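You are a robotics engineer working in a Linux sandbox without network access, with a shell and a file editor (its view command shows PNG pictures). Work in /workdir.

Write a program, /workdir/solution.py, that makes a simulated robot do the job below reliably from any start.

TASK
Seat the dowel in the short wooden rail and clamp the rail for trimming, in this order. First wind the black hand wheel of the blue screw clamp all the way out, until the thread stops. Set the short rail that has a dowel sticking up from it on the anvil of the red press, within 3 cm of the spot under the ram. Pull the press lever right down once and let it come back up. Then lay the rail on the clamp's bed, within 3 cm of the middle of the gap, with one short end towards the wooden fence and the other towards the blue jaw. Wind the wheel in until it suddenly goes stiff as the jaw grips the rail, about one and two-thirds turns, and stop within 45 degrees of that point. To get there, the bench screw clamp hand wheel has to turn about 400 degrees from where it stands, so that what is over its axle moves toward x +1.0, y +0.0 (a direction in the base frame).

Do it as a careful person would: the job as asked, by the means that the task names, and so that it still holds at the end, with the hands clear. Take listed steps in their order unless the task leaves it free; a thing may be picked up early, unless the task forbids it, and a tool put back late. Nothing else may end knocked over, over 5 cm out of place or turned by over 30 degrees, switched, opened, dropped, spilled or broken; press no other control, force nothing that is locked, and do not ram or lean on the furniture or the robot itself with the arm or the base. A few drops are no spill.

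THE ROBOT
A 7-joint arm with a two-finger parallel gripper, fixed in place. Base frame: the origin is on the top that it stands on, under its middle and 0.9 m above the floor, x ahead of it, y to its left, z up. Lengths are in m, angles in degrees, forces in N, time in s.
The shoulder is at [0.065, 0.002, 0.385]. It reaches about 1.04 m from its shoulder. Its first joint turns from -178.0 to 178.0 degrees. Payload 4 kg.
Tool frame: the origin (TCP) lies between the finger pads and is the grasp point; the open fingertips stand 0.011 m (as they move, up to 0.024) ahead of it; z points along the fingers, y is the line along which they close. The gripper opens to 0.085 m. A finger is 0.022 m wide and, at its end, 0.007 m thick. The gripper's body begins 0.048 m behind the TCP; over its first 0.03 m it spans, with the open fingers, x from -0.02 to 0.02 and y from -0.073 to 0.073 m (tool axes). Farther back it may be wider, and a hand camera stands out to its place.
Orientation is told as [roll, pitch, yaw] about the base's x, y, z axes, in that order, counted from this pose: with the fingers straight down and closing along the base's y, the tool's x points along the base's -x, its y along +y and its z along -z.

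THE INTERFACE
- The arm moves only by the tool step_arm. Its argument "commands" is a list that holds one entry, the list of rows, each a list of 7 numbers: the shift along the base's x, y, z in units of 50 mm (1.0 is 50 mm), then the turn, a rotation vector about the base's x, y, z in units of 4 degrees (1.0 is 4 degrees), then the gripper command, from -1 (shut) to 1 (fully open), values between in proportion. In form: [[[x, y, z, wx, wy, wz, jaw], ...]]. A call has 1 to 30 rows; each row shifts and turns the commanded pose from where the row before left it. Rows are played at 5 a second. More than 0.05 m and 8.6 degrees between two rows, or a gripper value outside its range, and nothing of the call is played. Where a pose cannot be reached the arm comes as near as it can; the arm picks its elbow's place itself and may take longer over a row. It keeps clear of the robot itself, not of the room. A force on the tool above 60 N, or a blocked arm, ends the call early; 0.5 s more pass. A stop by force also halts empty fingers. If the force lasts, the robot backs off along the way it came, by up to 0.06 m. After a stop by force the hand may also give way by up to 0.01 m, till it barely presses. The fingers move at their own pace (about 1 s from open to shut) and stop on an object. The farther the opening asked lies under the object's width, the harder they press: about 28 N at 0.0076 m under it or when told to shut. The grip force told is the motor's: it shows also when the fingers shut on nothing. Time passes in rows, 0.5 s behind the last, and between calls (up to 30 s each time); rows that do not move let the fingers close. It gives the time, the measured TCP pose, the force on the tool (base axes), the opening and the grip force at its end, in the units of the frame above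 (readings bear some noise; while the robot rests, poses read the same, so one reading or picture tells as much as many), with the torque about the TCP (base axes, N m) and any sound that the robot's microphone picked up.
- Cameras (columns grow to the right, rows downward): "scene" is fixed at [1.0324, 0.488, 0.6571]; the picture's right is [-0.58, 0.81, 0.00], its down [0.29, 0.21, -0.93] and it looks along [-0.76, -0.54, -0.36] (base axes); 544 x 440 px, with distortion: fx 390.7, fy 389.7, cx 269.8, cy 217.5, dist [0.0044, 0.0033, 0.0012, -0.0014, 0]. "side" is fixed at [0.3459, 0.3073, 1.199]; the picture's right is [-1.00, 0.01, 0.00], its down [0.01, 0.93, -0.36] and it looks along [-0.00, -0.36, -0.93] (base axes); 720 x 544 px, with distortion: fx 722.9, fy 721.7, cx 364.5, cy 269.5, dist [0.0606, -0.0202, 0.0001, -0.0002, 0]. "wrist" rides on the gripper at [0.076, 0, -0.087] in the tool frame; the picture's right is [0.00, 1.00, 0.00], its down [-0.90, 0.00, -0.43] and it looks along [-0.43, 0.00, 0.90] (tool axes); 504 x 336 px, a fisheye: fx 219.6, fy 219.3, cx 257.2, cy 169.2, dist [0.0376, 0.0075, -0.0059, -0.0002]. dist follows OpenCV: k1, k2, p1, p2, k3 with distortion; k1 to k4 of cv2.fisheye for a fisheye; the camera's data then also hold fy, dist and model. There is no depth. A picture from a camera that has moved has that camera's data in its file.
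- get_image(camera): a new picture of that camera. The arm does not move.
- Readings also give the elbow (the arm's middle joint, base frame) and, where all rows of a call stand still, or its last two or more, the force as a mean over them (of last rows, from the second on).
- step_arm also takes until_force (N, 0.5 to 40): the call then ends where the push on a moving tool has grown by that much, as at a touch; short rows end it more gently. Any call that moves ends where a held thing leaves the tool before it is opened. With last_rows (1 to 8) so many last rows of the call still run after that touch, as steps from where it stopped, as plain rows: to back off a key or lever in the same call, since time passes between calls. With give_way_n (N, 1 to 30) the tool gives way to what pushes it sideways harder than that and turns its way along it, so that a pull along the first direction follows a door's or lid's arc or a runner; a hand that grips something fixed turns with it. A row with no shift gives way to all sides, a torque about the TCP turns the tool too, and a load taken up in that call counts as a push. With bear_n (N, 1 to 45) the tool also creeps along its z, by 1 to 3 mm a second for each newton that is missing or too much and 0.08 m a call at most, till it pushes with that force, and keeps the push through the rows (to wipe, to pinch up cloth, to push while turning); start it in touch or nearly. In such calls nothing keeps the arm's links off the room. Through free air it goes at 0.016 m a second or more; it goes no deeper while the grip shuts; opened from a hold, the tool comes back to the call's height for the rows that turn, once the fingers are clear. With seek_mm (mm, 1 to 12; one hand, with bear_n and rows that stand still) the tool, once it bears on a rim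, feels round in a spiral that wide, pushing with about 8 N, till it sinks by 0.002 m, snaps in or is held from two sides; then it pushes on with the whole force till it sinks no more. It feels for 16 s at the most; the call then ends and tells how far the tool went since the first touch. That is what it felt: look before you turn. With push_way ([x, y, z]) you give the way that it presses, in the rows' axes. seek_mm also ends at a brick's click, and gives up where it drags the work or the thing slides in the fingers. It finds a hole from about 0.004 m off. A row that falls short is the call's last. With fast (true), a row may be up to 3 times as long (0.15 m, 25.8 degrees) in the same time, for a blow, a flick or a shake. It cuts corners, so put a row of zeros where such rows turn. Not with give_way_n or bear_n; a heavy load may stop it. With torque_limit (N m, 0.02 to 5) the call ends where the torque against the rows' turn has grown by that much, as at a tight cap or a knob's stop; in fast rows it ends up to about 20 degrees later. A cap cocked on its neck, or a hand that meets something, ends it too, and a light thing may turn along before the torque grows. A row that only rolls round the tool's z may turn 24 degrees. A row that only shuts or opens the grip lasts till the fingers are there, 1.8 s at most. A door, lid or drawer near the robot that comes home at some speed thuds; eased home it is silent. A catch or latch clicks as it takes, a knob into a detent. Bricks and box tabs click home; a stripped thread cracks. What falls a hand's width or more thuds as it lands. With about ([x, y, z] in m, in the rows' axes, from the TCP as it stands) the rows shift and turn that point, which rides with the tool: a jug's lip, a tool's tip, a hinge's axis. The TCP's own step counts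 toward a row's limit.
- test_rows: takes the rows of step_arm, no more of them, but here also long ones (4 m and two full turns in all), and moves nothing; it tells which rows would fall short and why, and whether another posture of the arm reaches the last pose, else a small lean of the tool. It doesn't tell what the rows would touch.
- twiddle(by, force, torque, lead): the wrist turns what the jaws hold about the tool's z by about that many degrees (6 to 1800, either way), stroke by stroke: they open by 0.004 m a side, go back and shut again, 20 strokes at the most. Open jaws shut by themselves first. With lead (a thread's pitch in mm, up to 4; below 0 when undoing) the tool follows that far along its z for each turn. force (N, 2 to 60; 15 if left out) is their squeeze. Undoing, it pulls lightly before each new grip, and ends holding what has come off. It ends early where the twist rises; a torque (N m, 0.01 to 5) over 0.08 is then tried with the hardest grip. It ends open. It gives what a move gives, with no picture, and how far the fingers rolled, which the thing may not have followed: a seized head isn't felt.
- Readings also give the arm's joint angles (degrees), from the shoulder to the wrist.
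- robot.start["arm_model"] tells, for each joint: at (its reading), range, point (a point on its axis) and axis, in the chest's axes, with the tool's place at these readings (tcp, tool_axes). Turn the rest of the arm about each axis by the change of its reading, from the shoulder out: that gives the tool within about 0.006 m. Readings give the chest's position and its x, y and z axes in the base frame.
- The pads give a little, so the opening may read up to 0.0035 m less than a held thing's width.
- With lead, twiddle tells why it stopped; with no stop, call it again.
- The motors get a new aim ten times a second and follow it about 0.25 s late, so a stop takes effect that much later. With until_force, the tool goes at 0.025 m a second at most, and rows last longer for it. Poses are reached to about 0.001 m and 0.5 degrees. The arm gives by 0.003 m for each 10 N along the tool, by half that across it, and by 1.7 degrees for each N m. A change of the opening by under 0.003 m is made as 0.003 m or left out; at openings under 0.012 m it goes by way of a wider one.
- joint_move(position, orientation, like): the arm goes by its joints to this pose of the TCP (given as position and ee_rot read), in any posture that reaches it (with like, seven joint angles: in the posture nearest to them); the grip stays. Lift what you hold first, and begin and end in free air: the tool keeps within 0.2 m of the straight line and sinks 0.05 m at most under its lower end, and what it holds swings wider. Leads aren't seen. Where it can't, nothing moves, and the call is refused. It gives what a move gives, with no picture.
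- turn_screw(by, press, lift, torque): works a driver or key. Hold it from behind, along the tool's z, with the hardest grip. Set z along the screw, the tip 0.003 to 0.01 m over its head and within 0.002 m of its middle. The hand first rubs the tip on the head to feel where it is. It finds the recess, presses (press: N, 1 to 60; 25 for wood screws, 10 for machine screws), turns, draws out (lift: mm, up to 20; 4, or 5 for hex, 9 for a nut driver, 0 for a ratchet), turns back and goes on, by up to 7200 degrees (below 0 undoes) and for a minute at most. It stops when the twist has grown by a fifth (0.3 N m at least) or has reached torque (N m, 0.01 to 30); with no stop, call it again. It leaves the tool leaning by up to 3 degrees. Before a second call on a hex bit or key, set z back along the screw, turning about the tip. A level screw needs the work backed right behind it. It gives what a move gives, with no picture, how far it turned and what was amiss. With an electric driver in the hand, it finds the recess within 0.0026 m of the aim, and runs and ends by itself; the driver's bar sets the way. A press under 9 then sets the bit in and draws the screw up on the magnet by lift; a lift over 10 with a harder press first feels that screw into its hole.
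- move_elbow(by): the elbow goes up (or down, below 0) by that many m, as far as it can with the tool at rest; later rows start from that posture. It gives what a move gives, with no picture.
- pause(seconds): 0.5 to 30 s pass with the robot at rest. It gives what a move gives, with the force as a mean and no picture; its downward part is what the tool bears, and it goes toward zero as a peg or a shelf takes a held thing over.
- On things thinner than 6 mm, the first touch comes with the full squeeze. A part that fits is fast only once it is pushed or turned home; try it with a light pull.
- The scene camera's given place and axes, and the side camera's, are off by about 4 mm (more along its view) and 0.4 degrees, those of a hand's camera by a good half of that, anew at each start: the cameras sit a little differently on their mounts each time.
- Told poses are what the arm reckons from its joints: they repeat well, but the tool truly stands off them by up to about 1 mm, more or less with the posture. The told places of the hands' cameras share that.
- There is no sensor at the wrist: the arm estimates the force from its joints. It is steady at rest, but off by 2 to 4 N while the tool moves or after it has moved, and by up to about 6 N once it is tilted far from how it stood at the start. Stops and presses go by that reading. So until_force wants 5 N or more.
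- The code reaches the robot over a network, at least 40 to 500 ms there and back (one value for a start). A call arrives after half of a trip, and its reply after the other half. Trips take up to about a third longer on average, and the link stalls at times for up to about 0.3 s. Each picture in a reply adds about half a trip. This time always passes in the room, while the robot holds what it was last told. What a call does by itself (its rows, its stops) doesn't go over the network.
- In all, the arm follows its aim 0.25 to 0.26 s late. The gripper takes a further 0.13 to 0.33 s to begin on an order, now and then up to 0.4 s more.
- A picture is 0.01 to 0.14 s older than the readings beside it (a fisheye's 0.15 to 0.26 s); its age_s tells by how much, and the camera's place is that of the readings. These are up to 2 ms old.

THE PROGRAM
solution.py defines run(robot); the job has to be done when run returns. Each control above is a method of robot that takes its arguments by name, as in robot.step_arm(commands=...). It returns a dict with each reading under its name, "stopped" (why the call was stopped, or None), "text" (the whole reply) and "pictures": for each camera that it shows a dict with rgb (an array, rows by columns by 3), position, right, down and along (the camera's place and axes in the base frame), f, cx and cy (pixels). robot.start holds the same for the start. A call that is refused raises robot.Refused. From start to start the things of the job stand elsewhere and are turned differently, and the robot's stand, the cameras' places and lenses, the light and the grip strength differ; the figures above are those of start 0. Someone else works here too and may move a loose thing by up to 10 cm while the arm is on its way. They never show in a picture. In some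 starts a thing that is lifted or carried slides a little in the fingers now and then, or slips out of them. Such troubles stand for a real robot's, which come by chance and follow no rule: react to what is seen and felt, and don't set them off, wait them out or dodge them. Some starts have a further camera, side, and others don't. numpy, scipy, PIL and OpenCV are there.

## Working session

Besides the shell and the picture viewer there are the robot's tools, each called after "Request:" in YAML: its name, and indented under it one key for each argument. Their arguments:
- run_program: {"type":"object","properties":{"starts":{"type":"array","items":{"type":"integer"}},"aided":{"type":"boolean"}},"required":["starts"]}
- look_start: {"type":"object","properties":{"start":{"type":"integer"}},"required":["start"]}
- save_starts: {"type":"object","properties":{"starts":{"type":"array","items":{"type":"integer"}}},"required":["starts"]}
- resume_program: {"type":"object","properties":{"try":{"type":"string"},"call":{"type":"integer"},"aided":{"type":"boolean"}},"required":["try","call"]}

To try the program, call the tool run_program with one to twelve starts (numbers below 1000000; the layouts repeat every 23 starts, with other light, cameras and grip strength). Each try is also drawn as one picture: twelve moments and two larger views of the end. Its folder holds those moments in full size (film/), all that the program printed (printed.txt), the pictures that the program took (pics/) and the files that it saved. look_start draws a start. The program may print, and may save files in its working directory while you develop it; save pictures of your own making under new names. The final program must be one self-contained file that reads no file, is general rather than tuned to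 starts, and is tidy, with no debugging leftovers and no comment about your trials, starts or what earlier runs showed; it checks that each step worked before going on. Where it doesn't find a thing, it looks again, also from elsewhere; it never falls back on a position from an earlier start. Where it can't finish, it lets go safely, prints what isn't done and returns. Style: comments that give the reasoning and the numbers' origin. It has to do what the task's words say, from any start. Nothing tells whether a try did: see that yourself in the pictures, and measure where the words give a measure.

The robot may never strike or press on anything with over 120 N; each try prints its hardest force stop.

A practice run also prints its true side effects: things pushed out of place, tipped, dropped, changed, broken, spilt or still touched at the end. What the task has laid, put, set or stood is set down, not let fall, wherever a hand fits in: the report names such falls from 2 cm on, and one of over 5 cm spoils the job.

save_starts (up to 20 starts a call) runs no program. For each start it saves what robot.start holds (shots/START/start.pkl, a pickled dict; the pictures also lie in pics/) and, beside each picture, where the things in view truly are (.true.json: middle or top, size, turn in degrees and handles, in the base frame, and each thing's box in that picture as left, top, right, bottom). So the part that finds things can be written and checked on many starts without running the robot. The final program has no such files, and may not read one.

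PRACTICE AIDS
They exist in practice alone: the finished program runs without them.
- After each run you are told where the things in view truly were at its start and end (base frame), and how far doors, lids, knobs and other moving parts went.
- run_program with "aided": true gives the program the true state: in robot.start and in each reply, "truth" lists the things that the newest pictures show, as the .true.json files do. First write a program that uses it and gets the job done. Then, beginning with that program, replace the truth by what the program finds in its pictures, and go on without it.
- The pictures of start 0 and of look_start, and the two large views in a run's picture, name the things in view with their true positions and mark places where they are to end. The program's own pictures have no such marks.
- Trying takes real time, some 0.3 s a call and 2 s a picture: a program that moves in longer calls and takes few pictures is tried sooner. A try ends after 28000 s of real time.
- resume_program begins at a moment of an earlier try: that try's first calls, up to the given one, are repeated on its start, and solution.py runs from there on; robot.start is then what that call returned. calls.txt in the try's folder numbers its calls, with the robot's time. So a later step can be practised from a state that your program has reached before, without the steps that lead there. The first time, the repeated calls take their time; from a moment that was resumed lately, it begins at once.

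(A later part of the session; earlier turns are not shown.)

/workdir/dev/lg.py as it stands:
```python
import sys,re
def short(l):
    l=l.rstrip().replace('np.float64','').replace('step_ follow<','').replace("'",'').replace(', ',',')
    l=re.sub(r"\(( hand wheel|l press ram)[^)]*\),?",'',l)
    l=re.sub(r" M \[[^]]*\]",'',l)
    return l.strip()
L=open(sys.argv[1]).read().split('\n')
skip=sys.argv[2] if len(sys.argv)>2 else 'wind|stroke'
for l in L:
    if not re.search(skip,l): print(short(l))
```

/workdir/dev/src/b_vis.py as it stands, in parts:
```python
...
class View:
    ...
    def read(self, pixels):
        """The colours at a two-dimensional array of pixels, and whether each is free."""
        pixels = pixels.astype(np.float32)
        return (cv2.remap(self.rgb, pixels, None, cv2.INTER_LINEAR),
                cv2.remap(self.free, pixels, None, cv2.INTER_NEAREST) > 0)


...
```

Request:
run_program:
  starts: [9,4,8,10]
  aided: true

```text
start 9: the program ran to its end; ended at 399 s after 219 calls; force stops 0; side effects: none; picture: runs/010_start9/film.png
truly, at the start (base frame, m): bench screw clamp hand wheel middle [0.311, -0.11, 0.04], turned to 400.0 degrees (shut 0.0, open 1800.0); rail with a started dowel middle [0.48, -0.449, 0.015], turned 45.0 degrees; press anvil top [0.339, -0.509, 0.03], turned 135.0 degrees; dowel press lever middle [0.272, -0.506, 0.348], turned to -0.0 degrees (shut 0.0, open 100.0); clamp bed top [0.095, -0.329, 0.018], turned 135.0 degrees; dowel press ram middle [0.339, -0.509, 0.22], slid to -0.0 (shut 0.0, open 0.056)
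truly, at the end (base frame, m): bench screw clamp hand wheel middle [0.311, -0.116, 0.045], turned to 603.7 degrees (shut 0.0, open 1800.0); rail with a started dowel middle [0.103, -0.336, 0.033], turned 45.0 degrees; press anvil top [0.339, -0.509, 0.03], turned 135.0 degrees; dowel press lever middle [0.272, -0.506, 0.348], turned to -0.0 degrees (shut 0.0, open 100.0); clamp bed top [0.095, -0.329, 0.018], turned 135.0 degrees; beech dowel middle [0.103, -0.336, 0.039], slid to 0.016 (shut 0.0, open 0.016); bench screw clamp jaw middle [0.175, -0.249, 0.039], slid to 0.0134 (shut 0.0, open 0.04); pine block with wet glue on its edge middle [-0.071, -0.495, 0.019], turned -45.0 degrees; dowel press ram middle [0.339, -0.509, 0.22], slid to 0.0 (shut 0.0, open 0.056); plain pine block middle [-0.141, -0.566, 0.019], turned -45.0 degrees; lag screw middle [-0.227, -0.458, 0.369], turned 132.0 degrees
truly, parts that move: bench screw clamp hand wheel turns from 0 (shut) to 1800 (open) degrees: 400 at the start, -0 to 603.7 on the way, 603.7 at the end; dowel press lever turns from 0 (shut) to 100 (open) degrees: -0 at the start, -0 to 79.7 on the way, -0 at the end; dowel press ram slides from 0 (shut) to 56 (open) mm: -0 at the start, -0 to 44.6 on the way, 0 at the end; beech dowel slides from 0 (shut) to 16 (open) mm: 0 at the start, 0 to 16 on the way, 16 at the end; bench screw clamp jaw slides from 0 (shut) to 40 (open) mm: 8.9 at the start, 0 to 13.4 on the way, 13.4 at the end
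55, 0.0445] [-57.0, -8.5, -122.2] F [1.3, 2.6, 0.3] M [0.3, 0.31, 0.12] 0.0715 32.2 [-33, 76, -13, 79, 10, 84, 70] 
  #205 step_ follow<stroke<wind 381.4 [0.3154, -0.1154, 0.0447] [-53.5, -9.2, -122.8] F [1.7, 2.1, 0.7] M [0.59, 0.57, 0.07] 0.0715 32.2 [-33, 74, -13, 83, 10, 79, 68] 
  #206 step_ follow<stroke<wind 382.3 [0.3145, -0.1147, 0.0444] [-50.3, -9.7, -123.4] F [-0.3, 3.2, 0.0] M [0.43, 0.43, 0.03] 0.0707 30.8 [-33, 71, -13, 86, 10, 75, 67] 
  #207 step_ follow<stroke<wind 383.2 [0.3146, -0.1147, 0.0447] [-45.3, -10.5, -124.3] F [0.6, 3.4, -1.1] M [0.25, -0.13, 0.37] 0.0695 27.8 [-32, 68, -13, 91, 11, 69, 65] 
  #208 step_ follow<stroke<wind 384.1 [0.3146, -0.1147, 0.0451] [-42.4, -11.1, -124.9] F [1.0, 3.1, 0.8] M [0.6, 0.66, 0.29] 0.0695 27.4 [-32, 66, -12, 94, 12, 65, 64] 
  #209 step_ follow<stroke<wind 384.9 [0.3143, -0.1145, 0.045] [-39.6, -11.9, -125.4] F [1.5, 1.2, -0.9] M [1.08, 1.12, 0.09] 0.07 28.9 [-31, 64, -12, 97, 12, 62, 62] 
  #210 step_ follow<grip<wind 386.4 [0.3149, -0.1154, 0.0452] [-36.3, -12.4, -126.1] F [0.4, -0.6, 0.7] M [-0.08, 0.16, 0.07] 0.0853 0.0 [-30, 62, -11, 100, 13, 58, 60] 
  #211 step_ follow<swing_open<wind 387.3 [0.3145, -0.115, 0.0451] [-32.7, -12.9, -126.8] F [-1.2, -0.2, 0.0] M [-0.25, 0.07, -0.02] 0.0853 0.0 [-29, 60, -11, 103, 14, 53, 58] 
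  #212 step_ follow<draw_back<wind 389.0 [0.3692, -0.1328, 0.1277] [-32.6, -12.8, -126.9] F [0.8, 0.6, 1.1] M [-0.17, 0.13, 0.17] 0.0853 0.0 [-29, 54, -13, 92, 11, 70, 61] 
  #213 joint swing_to<raise_elbow<wind 390.4 [0.3678, -0.1332, 0.1277] [-32.7, -12.9, -126.8] F [0.2, 0.1, 1.3] M [-0.06, -0.14, 0.15] 0.0853 0.1 [-23, 53, -2, 93, 4, 69, 68] 
  #215 pic wrist [(' hand wheel', 603.7), ('arted dowel', ([0.103, -0.336, 0.033], 45.0)), ('press lever', -0.0), ('beech dowel', 0.016), ('l press ram', 0.0)]
  == read_wheel 600
  #216 step_ follow<travel<find_rail 394.8 [0.1254, -0.3192, 0.1503] [-0.4, -14.7, -134.6] F [-0.3, 0.1, 0.1] M [-0.19, -0.06, 0.18] 0.0853 0.0 [-53, 30, 16, 135, 28, 12, 85] 
  #217 joint swing_to<raise_elbow<travel 397.1 [0.1243, -0.3181, 0.1498] [0.0, -14.9, -134.8] F [0.3, 0.9, 0.5] M [-0.23, 0.12, 0.2] 0.0853 0.1 [-65, 29, 0, 136, 55, 17, 58] 
  #219 pic wrist [(' hand wheel', 603.7), ('arted dowel', ([0.103, -0.336, 0.033], 45.0)), ('press lever', -0.0), ('beech dowel', 0.016), ('l press ram', 0.0)]
  == see_rail True ([0.1065, -0.3366, 0.018], np.float64(135.3), np.float64(0.0))
The rail is clamped; the wheel went stiff after 600 degrees.
Done.

start 4: the program ran to its end; ended at 429 s after 273 calls; force stops 0; side effects: none; picture: runs/010_start4/film.png
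truly, at the start (base frame, m): bench screw clamp hand wheel middle [0.11, 0.311, 0.04], turned to 400.0 degrees (shut 0.0, open 1800.0); rail with a started dowel middle [0.51, 0.534, 0.015], turned 135.0 degrees; press anvil top [0.509, 0.339, 0.03], turned -135.0 degrees; dowel press lever middle [0.506, 0.272, 0.348], turned to -0.0 degrees (shut 0.0, open 100.0); clamp bed top [0.329, 0.095, 0.018], turned -135.0 degrees; dowel press ram middle [0.509, 0.339, 0.22], slid to -0.0 (shut 0.0, open 0.056); tile levelling wedge middle [0.454, -0.225, 0.516], turned -138.0 degrees; mending plate middle [0.46, -0.227, 0.436], turned -136.0 degrees
truly, at the end (base frame, m): bench screw clamp hand wheel middle [0.116, 0.311, 0.045], turned to 602.4 degrees (shut 0.0, open 1800.0); rail with a started dowel middle [0.336, 0.103, 0.033], turned 135.0 degrees; press anvil top [0.509, 0.339, 0.03], turned -135.0 degrees; dowel press lever middle [0.506, 0.272, 0.348], turned to -0.0 degrees (shut 0.0, open 100.0); clamp bed top [0.329, 0.095, 0.018], turned -135.0 degrees; bench screw clamp jaw middle [0.249, 0.175, 0.039], slid to 0.0134 (shut 0.0, open 0.04); beech dowel middle [0.336, 0.103, 0.039], slid to 0.016 (shut 0.0, open 0.016); dowel press ram middle [0.509, 0.339, 0.22], slid to 0.0 (shut 0.0, open 0.056); pine block with wet glue on its edge middle [0.495, -0.071, 0.019], turned 45.0 degrees
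truly, parts that move: bench screw clamp hand wheel turns from 0 (shut) to 1800 (open) degrees: 400 at the start, 0 to 602.7 on the way, 602.4 at the end; dowel press lever turns from 0 (shut) to 100 (open) degrees: -0 at the start, -0 to 79.6 on the way, -0 at the end; dowel press ram slides from 0 (shut) to 56 (open) mm: -0 at the start, -0 to 44.6 on the way, 0 at the end; beech dowel slides from 0 (shut) to 16 (open) mm: 0 at the start, 0 to 16 on the way, 16 at the end; bench screw clamp jaw slides from 0 (shut) to 40 (open) mm: 8.9 at the start, 0 to 13.4 on the way, 13.4 at the end; disc sander stop key slides from 0 (shut) to 4 (open) mm: -0 at the start, -0 to -0 on the way, -0 at the end; disc sander start key slides from 0 (shut) to 4 (open) mm: -0 at the start, -0 to -0 on the way, -0 at the end
.9] M [-0.13, 0.24, -0.18] 0.0705 32.7 [66, 75, -12, 76, 2, 83, 66] 
  #257 step_ follow<stroke<wind 410.2 [0.1161, 0.3126, 0.0441] [-49.3, -10.1, -33.5] F [0.4, 2.2, 0.7] M [-0.39, 0.32, -0.3] 0.0699 31.9 [67, 72, -11, 79, 3, 78, 64] 
  #258 step_ follow<stroke<wind 411.0 [0.1158, 0.312, 0.0435] [-45.7, -10.7, -34.2] F [0.7, 2.6, -3.0] M [-0.61, 0.66, 0.04] 0.0697 30.0 [68, 70, -11, 83, 3, 74, 63] 
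  #259 step_ follow<stroke<wind 411.8 [0.1154, 0.3115, 0.0432] [-42.6, -11.2, -34.8] F [0.3, 3.9, -6.3] M [-0.94, 0.86, -0.1] 0.0697 30.4 [68, 68, -11, 86, 4, 70, 62] 
  #260 step_ follow<grip<wind 413.4 [0.1154, 0.3115, 0.0432] [-42.8, -11.1, -34.8] F [-0.8, 0.4, 0.4] M [0.01, -0.06, -0.04] 0.0853 0.1 [68, 68, -11, 86, 4, 70, 62] 
  #261 step_ follow<swing_open<wind 414.4 [0.1154, 0.3115, 0.0457] [-32.4, -13.0, -36.6] F [0.8, 0.1, -0.5] M [-0.22, 0.19, -0.28] 0.0853 0.0 [72, 62, -9, 96, 6, 58, 57] 
  #262 step_ follow<draw_back<wind 415.9 [0.1325, 0.3655, 0.1281] [-32.5, -12.9, -36.8] F [-0.2, -0.7, -0.2] M [0.07, -0.17, -0.38] 0.0853 0.1 [71, 56, -10, 84, 5, 75, 57] 
  #263 joint swing_to<raise_elbow<wind 417.0 [0.1339, 0.3659, 0.1283] [-33.0, -12.6, -36.6] F [-0.1, -0.2, -0.1] M [-0.29, 0.13, -0.39] 0.0853 0.0 [76, 56, -1, 84, -2, 75, 64] 
  #265 pic wrist [(' hand wheel', 602.4), ('arted dowel', ([0.336, 0.103, 0.033], 135.0)), ('press lever', -0.0), ('beech dowel', 0.016), ('l press ram', 0.0)]
  == read_wheel 598
  #266 step_ follow<travel<find_rail 421.0 [0.3189, 0.1221, 0.1489] [0.1, -14.5, -44.8] F [-0.8, 0.3, 0.1] M [-0.22, -0.13, -0.1] 0.0853 0.1 [55, 29, 19, 139, 25, 12, 72] 
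  #267 joint swing_to<raise_elbow<travel 423.2 [0.319, 0.1223, 0.15] [0.1, -14.9, -44.8] F [-0.3, 0.6, 1.7] M [-0.27, 0.0, -0.26] 0.0853 0.1 [41, 28, 0, 139, 52, 19, 43] 
  #269 pic wrist [(' hand wheel', 602.4), ('arted dowel', ([0.336, 0.103, 0.033], 135.0)), ('press lever', -0.0), ('beech dowel', 0.016), ('l press ram', 0.0)]
  == see_rail False ([0.3331, 0.1085, 0.018], np.float64(45.2), np.float64(0.0))
  #270 step_ follow<travel<find_rail 427.4 [0.2614, 0.1795, 0.1399] [-0.1, -30.2, -44.8] F [1.2, -0.5, 0.8] M [0.05, 0.03, -0.27] 0.0853 0.0 [74, 38, 2, 134, 50, 34, 15] 
  #272 pic wrist [(' hand wheel', 602.4), ('arted dowel', ([0.336, 0.103, 0.033], 135.0)), ('press lever', -0.0), ('beech dowel', 0.016), ('l press ram', 0.0)]
  == see_rail True ([0.3361, 0.1051, 0.018], np.float64(45.0), np.float64(0.0))
The rail is clamped; the wheel went stiff after 598 degrees.
Done.

start 8: the program ran to its end; ended at 406 s after 243 calls; force stops 0; side effects: none; picture: runs/010_start8/film.png
truly, at the start (base frame, m): bench screw clamp hand wheel middle [0.297, 0.142, 0.04], turned to 400.0 degrees (shut 0.0, open 1800.0); rail with a started dowel middle [0.392, 0.068, 0.015], turned 90.0 degrees; press anvil top [0.6, -0.12, 0.03], turned 180.0 degrees; dowel press lever middle [0.551, -0.165, 0.348], turned to -0.0 degrees (shut 0.0, open 100.0); clamp bed top [0.3, -0.165, 0.018], turned 180.0 degrees; dowel press ram middle [0.6, -0.12, 0.22], slid to -0.0 (shut 0.0, open 0.056)
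truly, at the end (base frame, m): bench screw clamp hand wheel middle [0.302, 0.138, 0.045], turned to 599.0 degrees (shut 0.0, open 1800.0); rail with a started dowel middle [0.307, -0.165, 0.033], turned 90.0 degrees; press anvil top [0.6, -0.12, 0.03], turned 180.0 degrees; dowel press lever middle [0.551, -0.165, 0.348], turned to -0.0 degrees (shut 0.0, open 100.0); clamp bed top [0.3, -0.165, 0.018], turned 180.0 degrees; beech dowel middle [0.307, -0.165, 0.039], slid to 0.016 (shut 0.0, open 0.016); bench screw clamp jaw middle [0.3, -0.053, 0.039], slid to 0.0133 (shut 0.0, open 0.04); pine block with wet glue on its edge middle [0.3, -0.4, 0.019], turned 0.0 degrees; dowel press ram middle [0.6, -0.12, 0.22], slid to 0.0 (shut 0.0, open 0.056); plain pine block middle [0.3, -0.5, 0.019], turned 0.0 degrees
truly, parts that move: bench screw clamp hand wheel turns from 0 (shut) to 1800 (open) degrees: 400 at the start, -0 to 599 on the way, 599 at the end; dowel press lever turns from 0 (shut) to 100 (open) degrees: -0 at the start, -0 to 79.7 on the way, -0 at the end; dowel press ram slides from 0 (shut) to 56 (open) mm: -0 at the start, -0 to 44.6 on the way, 0 at the end; beech dowel slides from 0 (shut) to 16 (open) mm: 0 at the start, 0 to 16 on the way, 16 at the end; bench screw clamp jaw slides from 0 (shut) to 40 (open) mm: 8.9 at the start, 0 to 13.3 on the way, 13.3 at the end
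88.6 [0.3015, 0.1422, 0.0443] [-34.4, -12.4, -81.9] F [3.3, -4.0, 2.5] M [0.14, -0.1, -0.38] 0.0699 22.5 [18, 62, -16, 101, 14, 56, 52] 
  #229 step_ follow<stroke<wind 389.3 [0.3014, 0.1421, 0.0444] [-30.3, -12.9, -82.8] F [3.2, -3.2, 0.9] M [0.25, -0.02, -0.27] 0.0699 22.7 [19, 60, -15, 105, 15, 51, 50] 
  #230 step_ follow<stroke<wind 390.1 [0.3012, 0.142, 0.0445] [-26.3, -13.5, -83.7] F [3.5, -3.5, 0.2] M [0.3, -0.01, -0.34] 0.0699 22.5 [21, 58, -14, 108, 16, 46, 47] 
  #231 step_ follow<stroke<wind 390.9 [0.301, 0.1419, 0.0446] [-22.2, -13.9, -84.7] F [4.5, -3.5, -0.2] M [0.17, 0.36, -0.48] 0.0699 22.4 [24, 56, -12, 112, 17, 41, 44] 
  #232 step_ follow<stroke<wind 391.6 [0.3009, 0.142, 0.0448] [-18.3, -14.1, -85.6] F [5.2, -2.5, 0.4] M [0.01, 0.3, -0.49] 0.0699 22.5 [26, 54, -10, 115, 19, 36, 41] 
  #233 step_ follow<stroke<wind 392.4 [0.3008, 0.1419, 0.0449] [-14.4, -14.5, -86.6] F [6.8, -1.6, 0.1] M [0.12, 0.52, -0.41] 0.0699 22.8 [30, 52, -8, 118, 20, 31, 37] 
  #234 step_ follow<grip<wind 394.0 [0.3007, 0.1418, 0.0448] [-14.4, -14.4, -86.6] F [2.1, -0.5, 1.1] M [0.08, 0.2, -0.15] 0.0853 0.0 [30, 52, -8, 118, 20, 31, 37] 
  #235 step_ follow<swing_open<wind 395.1 [0.301, 0.1432, 0.0462] [-33.2, -12.5, -81.9] F [-0.9, -1.1, 2.0] M [0.02, -0.15, -0.06] 0.0853 0.2 [18, 61, -16, 102, 15, 54, 51] 
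  #236 step_ follow<draw_back<wind 396.9 [0.3522, 0.1686, 0.1277] [-33.0, -12.5, -81.9] F [-0.3, -1.1, 1.6] M [0.15, -0.05, -0.09] 0.0853 0.2 [17, 55, -19, 92, 12, 71, 54] 
  #237 joint swing_to<raise_elbow<wind 398.4 [0.3525, 0.1659, 0.128] [-32.7, -12.8, -82.0] F [0.2, -0.7, 1.2] M [0.11, 0.01, 0.14] 0.0853 0.1 [28, 53, -2, 93, 0, 70, 65] 
  #239 pic wrist [(' hand wheel', 599.0), ('arted dowel', ([0.307, -0.165, 0.033], 90.0)), ('press lever', -0.0), ('beech dowel', 0.016), ('l press ram', 0.0)]
  == read_wheel 597
  #240 step_ follow<travel<find_rail 402.5 [0.3066, -0.1386, 0.15] [0.0, -14.8, -89.9] F [-0.5, 0.3, 1.3] M [-0.04, -0.05, 0.05] 0.0853 0.0 [3, 28, 22, 142, 30, 8, 76] 
  #241 joint swing_to<raise_elbow<travel 405.1 [0.3066, -0.1382, 0.1495] [-0.2, -15.2, -90.1] F [-0.6, -0.1, 0.5] M [-0.14, 0.04, 0.11] 0.0853 0.0 [-12, 28, 2, 142, 63, 16, 42] 
  #243 pic wrist [(' hand wheel', 599.0), ('arted dowel', ([0.307, -0.165, 0.033], 90.0)), ('press lever', -0.0), ('beech dowel', 0.016), ('l press ram', 0.0)]
  == see_rail True ([0.3068, -0.163, 0.018], np.float64(0.1), np.float64(0.0))
The rail is clamped; the wheel went stiff after 597 degrees.
Done.

start 10: the program ran to its end; ended at 512 s after 255 calls; force stops 0; side effects: none; picture: runs/010_start10/film.png
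truly, at the start (base frame, m): bench screw clamp hand wheel middle [0.11, 0.311, 0.04], turned to 400.0 degrees (shut 0.0, open 1800.0); rail with a started dowel middle [0.596, 0.466, 0.015], turned 135.0 degrees; press anvil top [0.509, 0.339, 0.03], turned -135.0 degrees; dowel press lever middle [0.506, 0.272, 0.348], turned to -0.0 degrees (shut 0.0, open 100.0); clamp bed top [0.329, 0.095, 0.018], turned -135.0 degrees
truly, at the end (base frame, m): bench screw clamp hand wheel middle [0.116, 0.311, 0.045], turned to 604.0 degrees (shut 0.0, open 1800.0); rail with a started dowel middle [0.335, 0.101, 0.033], turned 135.0 degrees; press anvil top [0.509, 0.339, 0.03], turned -135.0 degrees; dowel press lever middle [0.506, 0.272, 0.348], turned to -0.0 degrees (shut 0.0, open 100.0); clamp bed top [0.329, 0.095, 0.018], turned -135.0 degrees; beech dowel middle [0.335, 0.101, 0.039], slid to 0.016 (shut 0.0, open 0.016); bench screw clamp jaw middle [0.249, 0.175, 0.039], slid to 0.0134 (shut 0.0, open 0.04); pine block with wet glue on its edge middle [0.495, -0.071, 0.019], turned 45.0 degrees; dowel press ram middle [0.509, 0.339, 0.22], slid to 0.0 (shut 0.0, open 0.056); plain pine block middle [0.566, -0.142, 0.019], turned 45.0 degrees
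truly, parts that move: bench screw clamp hand wheel turns from 0 (shut) to 1800 (open) degrees: 400 at the start, -0 to 604 on the way, 604 at the end; dowel press lever turns from 0 (shut) to 100 (open) degrees: -0 at the start, -0 to 79.6 on the way, -0 at the end; dowel press ram slides from 0 (shut) to 56 (open) mm: -0 at the start, -0 to 44.6 on the way, 0 at the end; beech dowel slides from 0 (shut) to 16 (open) mm: 0 at the start, 0 to 16 on the way, 16 at the end; bench screw clamp jaw slides from 0 (shut) to 40 (open) mm: 8.9 at the start, 0 to 13.4 on the way, 13.4 at the end; disc sander stop key slides from 0 (shut) to 4 (open) mm: -0 at the start, -0 to -0 on the way, -0 at the end; disc sander start key slides from 0 (shut) to 4 (open) mm: -0 at the start, -0 to -0 on the way, -0 at the end; disc sander abrasive disc turns from 0 (shut) to 360 (open) degrees: 0 at the start, 0 to 0 on the way, 0 at the end
oke<wind 489.8 [0.1143, 0.3128, 0.0436] [-57.9, -8.2, -32.2] F [-0.7, -0.8, -3.1] M [0.05, 0.02, 0.1] 0.0697 33.0 [63, 79, -17, 71, 6, 89, 64] 
  #241 step_ follow<stroke<wind 490.9 [0.1143, 0.3126, 0.0437] [-54.0, -9.0, -32.8] F [-0.4, 0.9, -7.0] M [-0.2, 0.07, -0.14] 0.0697 32.5 [64, 77, -17, 75, 6, 84, 62] 
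  #242 step_ follow<stroke<wind 491.9 [0.1143, 0.3125, 0.0439] [-50.0, -9.8, -33.5] F [0.5, 1.4, -7.7] M [0.04, 0.06, -0.01] 0.0697 32.3 [64, 74, -17, 79, 7, 79, 61] 
  #243 step_ follow<stroke<wind 493.0 [0.1143, 0.3124, 0.044] [-46.5, -10.5, -34.1] F [2.1, 3.1, -7.1] M [-0.35, 0.45, -0.18] 0.0697 32.4 [65, 71, -16, 82, 8, 75, 59] 
  #244 step_ follow<stroke<wind 494.1 [0.1142, 0.3121, 0.0441] [-43.8, -10.8, -34.8] F [0.6, 3.5, -7.2] M [-0.56, 0.69, 0.02] 0.0697 32.5 [66, 69, -15, 85, 7, 72, 59] 
  #245 step_ follow<stroke<wind 495.2 [0.1135, 0.3115, 0.0435] [-40.7, -11.5, -35.1] F [1.7, 5.6, -9.9] M [-1.11, 1.08, -0.07] 0.0697 32.6 [67, 67, -14, 88, 8, 68, 58] 
  #246 step_ follow<grip<wind 497.4 [0.1141, 0.3109, 0.0444] [-37.9, -11.9, -35.7] F [0.6, -0.1, -0.7] M [0.14, 0.0, -0.08] 0.0853 0.0 [67, 66, -14, 91, 8, 64, 56] 
  #247 step_ follow<swing_open<wind 498.5 [0.1142, 0.3109, 0.0445] [-33.8, -12.5, -36.6] F [-1.7, -1.5, -2.4] M [0.11, -0.1, -0.05] 0.0853 0.1 [68, 63, -13, 94, 9, 60, 54] 
  #248 step_ follow<draw_back<wind 500.4 [0.1313, 0.3655, 0.1278] [-33.8, -12.4, -36.6] F [-2.1, 0.4, -1.6] M [-0.12, -0.17, -0.1] 0.0853 0.0 [68, 58, -15, 83, 8, 76, 55] 
  #249 joint swing_to<raise_elbow<wind 502.1 [0.1327, 0.3652, 0.1276] [-32.8, -12.8, -36.8] F [-1.3, -1.1, -2.6] M [0.17, 0.01, -0.11] 0.0853 0.1 [76, 56, -1, 84, -2, 75, 64] 
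  #251 pic wrist [(' hand wheel', 604.0), ('arted dowel', ([0.335, 0.101, 0.033], 135.0)), ('press lever', -0.0), ('beech dowel', 0.016), ('l press ram', 0.0)]
  == read_wheel 600
  #252 step_ follow<travel<find_rail 507.2 [0.3167, 0.1179, 0.15] [0.0, -14.7, -44.4] F [-0.2, 1.1, -1.2] M [-0.02, 0.16, -0.11] 0.0853 0.1 [56, 29, 20, 140, 26, 12, 73] 
  #253 joint swing_to<raise_elbow<travel 509.8 [0.3167, 0.118, 0.1495] [0.2, -15.0, -44.8] F [1.4, 1.1, -0.2] M [0.02, 0.25, -0.25] 0.0853 0.1 [42, 28, 2, 140, 53, 18, 43] 
  #255 pic wrist [(' hand wheel', 604.0), ('arted dowel', ([0.335, 0.101, 0.033], 135.0)), ('press lever', -0.0), ('beech dowel', 0.016), ('l press ram', 0.0)]
  == see_rail True ([0.3295, 0.106, 0.018], np.float64(45.2), np.float64(0.0))
The rail is clamped; the wheel went stiff after 600 degrees.
Done.
```

```bash
cd /workdir && cat > dev/tq.py <<'E'
import sys,re,numpy as np
for f in sys.argv[1:]:
    L=open(f).read().split('\n'); print('=====',f)
    yaw=[float(re.search(r'float64\(([-0-9.]+)\)',l).group(1)) for l in L if '== survey' in l][0]
    ax=np.array([-np.sin(np.radians(yaw)),np.cos(np.radians(yaw)),0]); out=[]
    for l in L:
        m=re.search(r'follow<(\w+)<(\w+).* M (\[[^]]*\]) ([0-9.]+) ([0-9.]+) \[[^]]*\] ?(.*)',l)
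        if m and m.group(1) in('stroke','swing_open') or m and m.group(2)=='stroke':
            t=np.dot(eval(m.group(3)),ax); k=m.group(1)
            if k=='swing_open': print(' '.join(out)); out=[f'idle {t:+.2f}']
            elif k=='grip': out.append(f'grip {t:+.2f} ({m.group(4)},{m.group(5)}N) |')
            else: out.append(f'{t:+.2f}'+('!' if m.group(6) else ''))
        if 'read_wheel' in l: print('   ',l.strip(), re.search(r"wheel', ([-0-9.]+)",prev).group(1) if "wheel'," in prev else '')
        prev=l
E
python3 dev/tq.py runs/010_start*/printed.txt
```

```text
===== runs/010_start10/printed.txt
    == read_wheel 403 400.0

idle +0.03 grip +0.11 (0.0715,33.2N) | +0.05
idle +0.14 grip +0.09 (0.0705,32.1N) | +0.06
idle +0.18 grip +0.07 (0.0715,32.3N) | -0.03
idle -0.16 grip -0.01 (0.0712,32.3N) | +0.09
idle -0.24 grip +0.01 (0.0705,32.7N) | +0.04
idle -0.20 grip -0.04 (0.0715,32.9N) | -0.22 -0.16 -0.21 -0.16 -0.24! -0.47! -1.65
    == read_wheel 4 0.0
    == read_wheel 4 0.0
idle -0.43
idle +0.35 grip +0.18 (0.0712,32.1N) | -0.05
idle +0.23 grip +0.25 (0.0705,32.5N) | +0.23
idle +0.08 grip +0.28 (0.0715,32.5N) | -0.34
idle -0.07 grip +0.23 (0.0697,32.8N) | -0.00
idle +0.12 grip +0.23 (0.0715,32.9N) | +0.03
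idle +0.19 grip +0.15 (0.0707,32.2N) | +0.31
idle +0.18 grip +0.23 (0.0707,32.2N) | +0.29
idle +0.28 grip +0.30 (0.0715,32.5N) | -0.07 +0.04
idle +0.13 grip +0.21 (0.0697,32.8N) | +0.03 -0.08 -0.02 +0.19 +0.01 +0.57 +0.88 +1.55
    == read_wheel 600 604.0
===== runs/010_start4/printed.txt
    == read_wheel 401 400.0

idle +0.20 grip +0.27 (0.0716,32.1N) | +0.24
idle +0.18 grip -0.01 (0.0713,32.1N) | +0.25
idle -0.10 grip -0.10 (0.0705,32.5N) | -0.16
idle +0.04 grip +0.33 (0.0716,32.3N) | -0.06
idle +0.28 grip +0.13 (0.0699,32.4N) | -0.09
idle +0.05 grip +0.08 (0.0716,32.0N) | +0.26 +0.21 +0.46 +0.52 +0.16 -0.30 -0.63 -0.35 -1.12
    == read_wheel 6 0.1
    == read_wheel 2 0.1
idle -0.04
idle +0.09 grip +0.01 (0.0707,32.4N) | +0.34
idle +0.16 grip +0.18 (0.0713,32.8N) | +0.19
idle -0.04 grip +0.13 (0.0716,32.7N) | +0.06
idle -0.13 grip -0.04 (0.0699,32.2N) | +0.21
idle -0.02 grip -0.13 (0.0716,31.8N) | +0.23
idle -0.17 grip -0.18 (0.0705,32.6N) | +0.20
idle +0.08 grip +0.01 (0.0713,32.2N) | +0.30
idle -0.21 grip -0.14 (0.0713,32.4N) | -0.01 +0.02
idle +0.01 grip +0.11 (0.0705,32.1N) | -0.04 -0.03 -0.06 +0.26 +0.50 +0.90 +1.27
    == read_wheel 598 602.4
===== runs/010_start8/printed.txt
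    == read_wheel 400 400.0

idle +0.05 grip +0.01 (0.0716,23.1N) | -0.46
idle -0.06 grip -0.19 (0.0713,22.6N) | -0.07
idle +0.10 grip -0.04 (0.0707,22.5N) | -0.21
idle -0.13 grip -0.15 (0.0716,22.7N) | -0.40
idle -0.23 grip -0.20 (0.0697,22.9N) | -0.31
idle +0.03 grip -0.06 (0.0716,22.1N) | -0.11 -0.11 -0.33 -0.10 -0.39 -1.31
    == read_wheel 4 0.0
    == read_wheel 0 0.0
idle +0.07
idle -0.13 grip -0.16 (0.0713,22.5N) | +0.05
idle -0.32 grip -0.48 (0.0699,23.1N) | -0.19
idle -0.45 grip -0.34 (0.0716,23.2N) | +0.07
idle -0.26 grip -0.34 (0.0705,22.7N) | -0.06
idle -0.23 grip -0.23 (0.0713,22.7N) | -0.12
idle -0.20 grip -0.24 (0.0713,22.2N) | +0.02
idle -0.25 grip -0.17 (0.0699,23.1N) | +0.12
idle -0.16 grip -0.15 (0.0716,23.1N) | -0.16
idle -0.57 grip -0.29 (0.0699,22.9N) | -0.10 -0.02 -0.01 +0.36 +0.30 +0.52
    == read_wheel 597 599.0
===== runs/010_start9/printed.txt
    == read_wheel 401 400.0

idle -0.16 grip -0.20 (0.0712,32.4N) | +0.16
idle -0.19 grip +0.00 (0.0715,32.5N) | -0.23
idle -0.11 grip -0.16 (0.0695,32.6N) | -0.11
idle -0.16 grip -0.10 (0.0715,32.6N) | +0.28
idle -0.21 grip -0.26 (0.0707,31.6N) | +0.12
idle -0.16 grip +0.04 (0.0705,32.4N) | +0.04 +0.01 +0.16 +0.02 -0.01 -0.01 -0.11 -0.91 -1.04 -1.56
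    == read_wheel 2 0.0
    == read_wheel 2 0.0
idle +0.04
idle +0.23 grip +0.02 (0.0707,32.8N) | +0.17
idle +0.02 grip +0.01 (0.0712,32.3N) | -0.08
idle +0.04 grip +0.10 (0.0712,32.8N) | +0.01
idle -0.07 grip -0.02 (0.0705,32.7N) | -0.22
idle +0.08 grip -0.01 (0.0715,32.3N) | -0.16
idle -0.01 grip +0.22 (0.0695,32.5N) | +0.02
idle -0.08 grip -0.12 (0.0715,32.6N) | -0.28
idle -0.08 grip -0.08 (0.0707,32.4N) | +0.18 +0.14
idle -0.08 grip +0.01 (0.0715,32.8N) | -0.16 +0.17 +0.43 +0.82 +0.61 +0.08 +0.89 +1.56
    == read_wheel 600 603.7
```

```bash
cd /workdir && for s in 9 4 8 10; do echo "=== $s"; python3 dev/lg.py runs/010_start$s/printed.txt 'stroke|swing_open|grip<wind' | grep -E '^lever|==|stopped|^The|pic wrist' | sed -e 's/,(press lever.*//; s/,(beech.*//; s/stopped in row/STOP/; s/; the comm.*//; s/\(\.[0-9][0-9][0-9][0-9]\)[0-9]*/\1/g' | cut -c1-170 | sed -n '6,200p' | awk '/pic wrist/{printf "%s ",$0; next} {print}' | cut -c1-260; done
```

```text
=== 9
#20 pic wrist [(arted dowel,([0.48,-0.449,0.015],45.0)) #23 pic wrist [(arted dowel,([0.48,-0.449,0.015],45.0)) == see_rail True ([0.484,-0.4487,-0.0],(135.2),(0.0))
== survey ([0.0594,-0.3688,0.0],(-44.8),(0.0)) ([0.3428,-0.5104,0.0],(-44.6),(0.0)) 413 [-0.001   0.0015 -0.0036]
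#27 pic wrist [(arted dowel,([0.48,-0.449,0.015],45.0)) == read_wheel 401
#67 pic wrist [(arted dowel,([0.48,-0.449,0.015],45.0)) == read_wheel 2
The wheel is wound out to its stop.
#70 pic wrist [(arted dowel,([0.48,-0.449,0.015],45.0)) == see_rail True ([0.4828,-0.4496,-0.0],(135.1),(0.0))
#74 pic wrist [(arted dowel,([0.48,-0.449,0.015],45.0)) == see_rail True ([0.4825,-0.4499,-0.0],(135.0),(0.0))
#82 pic wrist [(arted dowel,([0.432,-0.418,0.055],45.0)) #85 pic wrist [(arted dowel,([0.34,-0.512,0.055],45.0)) #92 pic wrist [(arted dowel,([0.341,-0.512,0.045],45.0)) == see_rail True ([0.3445,-0.513,0.03],(135.2),(0.0))
The rail lies under the ram.
lever 50.5 49.6245 5.0672
lever 56.5 53.8680 15.1728
lever 62.5 59.7322 15.2337
lever 68.5 65.7961 15.7612
lever 74.5 71.9071 15.7390
lever 76.5 73.8158 17.5550
lever 78.5 76.0346 15.9390
lever 80.5 78.0034 17.7391
lever 82.5 79.0377 24.7064
lever 84.5 79.2041 37.4555
The dowel is pressed home and the lever is back up.
#116 pic wrist [(arted dowel,([0.341,-0.512,0.045],45.0)) == see_rail True ([0.3444,-0.5128,0.03],(135.2),(0.0))
#119 pic wrist [(arted dowel,([0.341,-0.512,0.045],45.0)) == see_rail True ([0.3442,-0.5131,0.03],(135.1),(0.0))
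#127 pic wrist [(arted dowel,([0.361,-0.332,0.055],45.0)) #130 pic wrist [(arted dowel,([0.361,-0.332,0.055],45.0)) #131 lower<carry 238.7 [0.3869,-0.3079,0.0265] [-0.1,-30.1,-134.7] F [-0.9,0.8,2.6] 0.06 32.3 [-23,61,3,98,42,40,33] STOP 15: the force on the t
#138 pic wrist [(arted dowel,([0.36,-0.332,0.015],45.0)) == see_rail True ([0.3638,-0.3328,-0.0],(135.0),(0.0))
#141 pic wrist [(arted dowel,([0.36,-0.332,0.015],45.0)) == see_rail True ([0.3636,-0.3326,-0.0],(135.0),(0.0))
#149 pic wrist [(arted dowel,([0.213,-0.437,0.055],45.0)) #152 pic wrist [(arted dowel,([0.108,-0.332,0.055],45.0)) #153 lower<carry 275.2 [0.1097,-0.3316,0.044] [0.1,-15.0,-134.5] F [0.2,0.9,-1.2] 0.06 32.4 [-48,53,29,136,38,-14,72] STOP 9: the force on the t
#160 pic wrist [(arted dowel,([0.108,-0.331,0.033],45.0)) == see_rail True ([0.1105,-0.3327,0.018],(135.6),(0.0))
The rail lies in the clamps gap.
#164 pic wrist [(arted dowel,([0.108,-0.331,0.033],45.0)) == read_wheel 2
#215 pic wrist [(arted dowel,([0.103,-0.336,0.033],45.0)) == read_wheel 600
#219 pic wrist [(arted dowel,([0.103,-0.336,0.033],45.0)) == see_rail True ([0.1065,-0.3366,0.018],(135.3),(0.0))
The rail is clamped; the wheel went stiff after 600 degrees.
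=== 4
#21 pic wrist [(arted dowel,([0.51,0.534,0.015],135.0)) == see_rail True ([0.5101,0.5356,-0.0],(45.1),(0.0))
== survey ([0.369,0.0571,0.0],(45.2),(0.0)) ([0.5111,0.34,0.0],(45.5),(0.0)) 431 [ 0.0021  0.0042 -0.002 ]
#25 pic wrist [(arted dowel,([0.51,0.534,0.015],135.0)) == read_wheel 401
#64 pic wrist [(arted dowel,([0.51,0.534,0.015],135.0)) == read_wheel 6
The wheel is wound out to its stop.
#67 pic wrist [(arted dowel,([0.51,0.534,0.015],135.0)) == see_rail True ([0.5117,0.5335,-0.0],(45.0),(0.0))
#70 pic wrist [(arted dowel,([0.51,0.534,0.015],135.0)) == see_rail True ([0.5116,0.5337,-0.0],(45.1),(0.0))
#80 pic wrist [(arted dowel,([0.441,0.467,0.015],135.0)) == see_rail True ([0.4428,0.4663,-0.0],(44.6),(0.0))
#84 pic wrist [(arted dowel,([0.441,0.467,0.015],135.0)) == see_rail True ([0.4437,0.4664,-0.0],(44.6),(0.0))
#92 pic wrist [(arted dowel,([0.417,0.431,0.055],135.0)) #95 pic wrist [(arted dowel,([0.51,0.341,0.055],135.0)) #96 lower<carry 152.8 [0.4885,0.3656,0.0566] [-0.1,-30.1,-44.7] F [-0.6,0.6,1.4] 0.0599 32.6 [58,64,4,78,35,50,54] STOP 5: the force on the tool ch
#102 pic wrist [(arted dowel,([0.511,0.341,0.045],135.0)) == see_rail True ([0.5126,0.3406,0.03],(45.6),(0.0))
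The rail lies under the ram.
lever 50.5 49.9231 6.8719
lever 56.5 53.8023 15.9108
lever 62.5 59.7690 19.6542
lever 68.5 65.6809 19.6147
lever 74.5 71.7478 18.9435
lever 76.5 74.0301 18.8338
lever 78.5 75.7462 20.3348
lever 80.5 78.0615 18.2606
lever 82.5 79.0954 24.3796
lever 84.5 79.3779 36.8357
The dowel is pressed home and the lever is back up.
#128 pic wrist [(arted dowel,([0.511,0.341,0.045],135.0)) == see_rail True ([0.5128,0.3406,0.03],(45.6),(0.0))
#131 pic wrist [(arted dowel,([0.511,0.341,0.045],135.0)) == see_rail True ([0.5125,0.3408,0.03],(45.6),(0.0))
#139 pic wrist [(arted dowel,([0.331,0.361,0.054],135.0)) #142 pic wrist [(arted dowel,([0.331,0.361,0.054],135.0)) #143 lower<carry 225.1 [0.3083,0.3859,0.0268] [0.0,-30.0,-44.8] F [0.3,-0.7,1.7] 0.0599 32.1 [75,63,1,91,35,48,32] STOP 15: the force on the too
#150 pic wrist [(arted dowel,([0.332,0.361,0.015],135.0)) == see_rail True ([0.3326,0.3617,-0.0],(45.0),(0.0))
#153 pic wrist [(arted dowel,([0.332,0.361,0.015],135.0)) == see_rail True ([0.3329,0.3614,-0.0],(45.1),(0.0))
#161 pic wrist [(arted dowel,([0.436,0.212,0.055],135.0)) #162 feel<carry 249.9 [0.4204,0.1962,0.0671] [0.2,-15.0,-44.9] F [-0.1,0.2,0.8] 0.0227 1.0 [44,48,7,117,35,17,61] STOP 5: the held thing left the tool
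#168 pic wrist [(arted dowel,([0.426,0.2,0.017],133.0)) == see_rail True ([0.4287,0.1988,-0.0],(42.6),(0.0))
#171 pic wrist [(arted dowel,([0.426,0.2,0.017],133.0)) == see_rail True ([0.4278,0.2007,0.0],(43.3),(0.0))
#179 pic wrist [(arted dowel,([0.329,0.362,0.056],135.0)) #182 pic wrist [(arted dowel,([0.329,0.362,0.056],135.0)) #183 lower<carry 281.0 [0.3337,0.3598,0.0371] [-0.1,-14.7,-44.8] F [0.1,0.4,-1.0] 0.0599 32.8 [62,55,0,102,28,31,48] STOP 15: the force on the t
#189 pic wrist [(arted dowel,([0.33,0.362,0.015],135.0)) == see_rail True ([0.3309,0.3624,-0.0],(45.2),(0.0))
#192 pic wrist [(arted dowel,([0.33,0.362,0.015],135.0)) == see_rail True ([0.3311,0.3624,-0.0],(45.3),(0.0))
#200 pic wrist [(arted dowel,([0.436,0.212,0.055],135.0)) #203 pic wrist [(arted dowel,([0.332,0.107,0.055],135.0)) #204 lower<carry 312.9 [0.3324,0.1078,0.0439] [0.0,-15.3,-44.9] F [1.2,0.4,3.1] 0.0599 32.1 [60,55,31,140,40,-15,54] STOP 9: the force on the to
#211 pic wrist [(arted dowel,([0.332,0.108,0.033],135.0)) == see_rail True ([0.3331,0.1085,0.018],(45.2),(0.0))
The rail lies in the clamps gap.
#215 pic wrist [(arted dowel,([0.332,0.108,0.033],135.0)) == read_wheel 2
#265 pic wrist [(arted dowel,([0.336,0.103,0.033],135.0)) == read_wheel 598
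#269 pic wrist [(arted dowel,([0.336,0.103,0.033],135.0)) == see_rail False ([0.3331,0.1085,0.018],(45.2),(0.0))
#272 pic wrist [(arted dowel,([0.336,0.103,0.033],135.0)) == see_rail True ([0.3361,0.1051,0.018],(45.0),(0.0))
The rail is clamped; the wheel went stiff after 598 degrees.
=== 8
== see_rail True ([0.3909,0.0694,-0.0],(-0.0),(0.0))
== survey ([0.2991,-0.2196,0.0],(0.0),(0.0)) ([0.5999,-0.1207,0.0],(0.4),(0.0)) 426 [0.0011 0.0008 0.003 ]
#22 pic wrist [(arted dowel,([0.392,0.068,0.015],90.0)) == read_wheel 400
#58 pic wrist [(arted dowel,([0.392,0.068,0.015],90.0)) == read_wheel 4
The wheel is wound out to its stop.
#62 pic wrist [(arted dowel,([0.392,0.068,0.015],90.0)) == see_rail True ([0.3916,0.0686,-0.0],(0.0),(0.0))
#65 pic wrist [(arted dowel,([0.392,0.068,0.015],90.0)) == see_rail True ([0.3916,0.068,-0.0],(0.1),(0.0))
#73 pic wrist [(arted dowel,([0.489,0.02,0.035],90.0)) #76 pic wrist [(arted dowel,([0.489,0.02,0.035],90.0)) #77 lower<carry 132.5 [0.4885,0.02,0.0475] [0.2,-14.8,-90.1] F [-0.7,-0.6,1.7] 0.0599 22.6 [14,52,1,108,32,26,48] STOP 9: the force on the tool change
#78 lower<carry 133.9 [0.4887,0.0201,0.0473] [0.2,-14.8,-90.1] F [-0.4,-0.4,0.5] 0.0599 22.3 [14,52,1,108,32,26,48] STOP 4: the force on the tool changed by as much as wa
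#84 pic wrist [(arted dowel,([0.489,0.019,0.015],90.0)) == see_rail True ([0.4884,0.0193,-0.0],(-0.1),(0.0))
#87 pic wrist [(arted dowel,([0.489,0.019,0.015],90.0)) == see_rail True ([0.4884,0.0186,-0.0],(0.0),(0.0))
#95 pic wrist [(arted dowel,([0.599,0.009,0.055],90.0)) #98 pic wrist [(arted dowel,([0.599,-0.121,0.055],90.0)) #99 lower<carry 164.8 [0.5996,-0.0869,0.0573] [0.2,-30.0,-89.5] F [-2.3,0.5,1.1] 0.0599 23.0 [10,61,5,86,38,44,53] STOP 5: the force on the tool ch
#105 pic wrist [(arted dowel,([0.599,-0.121,0.045],90.0)) == see_rail True ([0.5983,-0.1217,0.03],(0.4),(0.0))
The rail lies under the ram.
lever 50.5 49.8898 6.9608
lever 56.5 53.6946 17.4503
lever 62.5 59.9517 17.9093
lever 68.5 65.8329 20.0376
lever 74.5 71.8117 22.2514
lever 76.5 73.9477 22.3229
lever 78.5 75.9102 20.8722
lever 80.5 78.0537 21.0333
lever 82.5 79.0826 27.7409
lever 84.5 79.2934 40.7376
The dowel is pressed home and the lever is back up.
#130 pic wrist [(arted dowel,([0.599,-0.121,0.045],90.0)) == see_rail True ([0.5985,-0.1217,0.03],(0.5),(0.0))
#133 pic wrist [(arted dowel,([0.599,-0.121,0.045],90.0)) == see_rail True ([0.5984,-0.121,0.03],(0.4),(0.0))
#141 pic wrist [(arted dowel,([0.488,0.02,0.055],90.0)) #144 pic wrist [(arted dowel,([0.488,0.02,0.055],90.0)) #145 lower<carry 238.0 [0.4877,0.055,0.0265] [0.0,-30.0,-90.2] F [-1.1,-0.5,2.2] 0.0599 22.6 [29,61,5,99,36,40,32] STOP 15: the force on the tool ch
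#151 pic wrist [(arted dowel,([0.488,0.02,0.015],90.0)) == see_rail True ([0.4872,0.0204,-0.0],(0.2),(0.0))
#154 pic wrist [(arted dowel,([0.488,0.02,0.015],90.0)) == see_rail True ([0.4872,0.0205,-0.0],(0.3),(0.0))
#159 carry<bring_rail 256.9 [0.4865,0.0205,0.0663] [-0.1,-14.8,-90.1] F [-1.7,-0.5,1.0] 0.0192 1.4 [12,50,-2,108,33,30,47] STOP 4: the held thing left the tool
#165 pic wrist [(arted dowel,([0.488,0.02,0.015],90.0)) == see_rail True ([0.4871,0.0204,-0.0],(0.1),(0.0))
#168 pic wrist [(arted dowel,([0.488,0.02,0.015],90.0)) == see_rail True ([0.4869,0.0203,-0.0],(0.1),(0.0))
#176 pic wrist [(arted dowel,([0.457,-0.158,0.055],90.0)) #179 pic wrist [(arted dowel,([0.308,-0.158,0.055],90.0)) #180 lower<carry 290.0 [0.308,-0.1579,0.0439] [0.1,-15.2,-90.1] F [-0.6,-0.6,1.7] 0.0599 22.8 [10,57,37,142,44,-23,60] STOP 9: the force on the 
#187 pic wrist [(arted dowel,([0.307,-0.158,0.033],90.0)) == see_rail True ([0.3068,-0.1582,0.018],(-0.1),(0.0))
The rail lies in the clamps gap.
#191 pic wrist [(arted dowel,([0.307,-0.158,0.033],90.0)) == read_wheel 0
#239 pic wrist [(arted dowel,([0.307,-0.165,0.033],90.0)) == read_wheel 597
#243 pic wrist [(arted dowel,([0.307,-0.165,0.033],90.0)) == see_rail True ([0.3068,-0.163,0.018],(0.1),(0.0))
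The rail is clamped; the wheel went stiff after 597 degrees.
=== 10
== see_rail True ([0.5942,0.4671,-0.0],(45.5),(0.0))
== survey ([0.3679,0.0564,0.0],(45.3),(0.0)) ([0.5097,0.3391,0.0],(45.6),(0.0)) 417 [ 0.0022 -0.0002 -0.0042]
#22 pic wrist [(arted dowel,([0.596,0.466,0.015],135.0)) == read_wheel 403
#59 pic wrist [(arted dowel,([0.596,0.466,0.015],135.0)) == read_wheel 4
The wheel is wound out to its stop.
#62 pic wrist [(arted dowel,([0.596,0.466,0.015],135.0)) == see_rail True ([0.5958,0.466,-0.0],(45.1),(0.0))
#65 pic wrist [(arted dowel,([0.596,0.466,0.015],135.0)) == see_rail True ([0.5962,0.4653,-0.0],(45.2),(0.0))
#73 pic wrist [(arted dowel,([0.331,0.359,0.055],135.0)) #76 pic wrist [(arted dowel,([0.331,0.359,0.055],135.0)) #77 lower<carry 154.2 [0.3311,0.3604,0.0267] [-0.2,-15.0,-44.6] F [0.0,-0.2,-0.3] 0.0601 32.2 [70,57,12,102,10,27,63] STOP 15: the force on the to
#84 pic wrist [(arted dowel,([0.332,0.36,0.015],135.0)) == see_rail True ([0.3317,0.3595,-0.0],(45.3),(0.0))
#87 pic wrist [(arted dowel,([0.332,0.36,0.015],135.0)) == see_rail True ([0.3319,0.3597,-0.0],(45.4),(0.0))
#93 carry<bring_rail 181.6 [0.3918,0.453,0.0664] [0.2,-30.1,-44.7] F [-0.1,0.4,-0.3] 0.0439 1.3 [71,66,5,70,27,60,50] STOP 6: the held thing left the tool
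#99 pic wrist [(arted dowel,([0.402,0.415,0.015],134.0)) == see_rail True ([0.4018,0.4153,-0.0],(43.9),(0.0))
#102 pic wrist [(arted dowel,([0.402,0.415,0.015],134.0)) == see_rail True ([0.402,0.4144,-0.0],(43.9),(0.0))
#110 pic wrist [(arted dowel,([0.417,0.429,0.056],136.0)) #113 pic wrist [(arted dowel,([0.511,0.339,0.056],136.0)) #114 lower<carry 220.7 [0.4854,0.3638,0.0561] [0.0,-29.9,-44.5] F [-0.2,0.2,-0.5] 0.0601 32.9 [60,63,8,79,31,48,56] STOP 5: the force on the too
#120 pic wrist [(arted dowel,([0.511,0.339,0.045],136.0)) == see_rail True ([0.5114,0.3388,0.03],(45.7),(0.0))
The rail lies under the ram.
lever 50.5 49.9248 5.6042
lever 56.5 53.9319 17.4001
lever 62.5 60.0046 16.3017
lever 68.5 65.8031 18.2233
lever 74.5 71.8060 18.1972
lever 76.5 73.6593 18.7208
lever 78.5 75.9326 16.7492
lever 80.5 77.9433 19.0044
lever 82.5 79.0175 24.5440
lever 84.5 79.3447 36.3889
The dowel is pressed home and the lever is back up.
#146 pic wrist [(arted dowel,([0.511,0.339,0.045],136.0)) == see_rail True ([0.5116,0.3384,0.03],(45.7),(0.0))
#149 pic wrist [(arted dowel,([0.511,0.339,0.045],136.0)) == see_rail True ([0.5116,0.3384,0.03],(45.8),(0.0))
#155 carry<bring_rail 303.1 [0.3061,0.3854,0.0661] [0.0,-29.9,-44.7] F [1.4,-0.3,-0.1] 0.0075 0.6 [75,58,0,92,34,51,34] STOP 10: the held thing left the tool
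#161 pic wrist [(arted dowel,([0.343,0.357,0.015],137.0)) == see_rail True ([0.3425,0.3562,-0.0],(47.0),(0.0))
#164 pic wrist [(arted dowel,([0.343,0.357,0.015],137.0)) == see_rail True ([0.3433,0.3564,-0.0],(47.1),(0.0))
#167 feel<move_in 325.0 [0.3429,0.3621,0.041] [1.5,-14.9,-43.3] F [-0.3,-1.3,1.8] 0.0855 0.7 [60,55,-2,102,35,30,44] STOP 12: the force on the tool changed by as much as 
#174 pic wrist [(arted dowel,([0.354,0.438,0.015],135.0)) == see_rail True ([0.3538,0.4387,-0.0],(44.6),(0.0))
#177 pic wrist [(arted dowel,([0.354,0.438,0.015],135.0)) == see_rail True ([0.3541,0.4378,-0.0],(45.0),(0.0))
#185 pic wrist [(arted dowel,([0.436,0.212,0.055],135.0)) #188 pic wrist [(arted dowel,([0.331,0.104,0.055],135.0)) #189 lower<carry 369.0 [0.3309,0.1046,0.0448] [0.1,-15.0,-44.7] F [-0.1,1.8,0.0] 0.0601 31.8 [59,54,30,141,35,-15,60] STOP 9: the force on the t
#196 pic wrist [(arted dowel,([0.331,0.104,0.033],135.0)) == see_rail True ([0.3314,0.1043,0.018],(45.6),(0.0))
The rail lies in the clamps gap.
#200 pic wrist [(arted dowel,([0.331,0.104,0.033],135.0)) == read_wheel 4
#251 pic wrist [(arted dowel,([0.335,0.101,0.033],135.0)) == read_wheel 600
#255 pic wrist [(arted dowel,([0.335,0.101,0.033],135.0)) == see_rail True ([0.3295,0.106,0.018],(45.2),(0.0))
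The rail is clamped; the wheel went stiff after 600 degrees.
```

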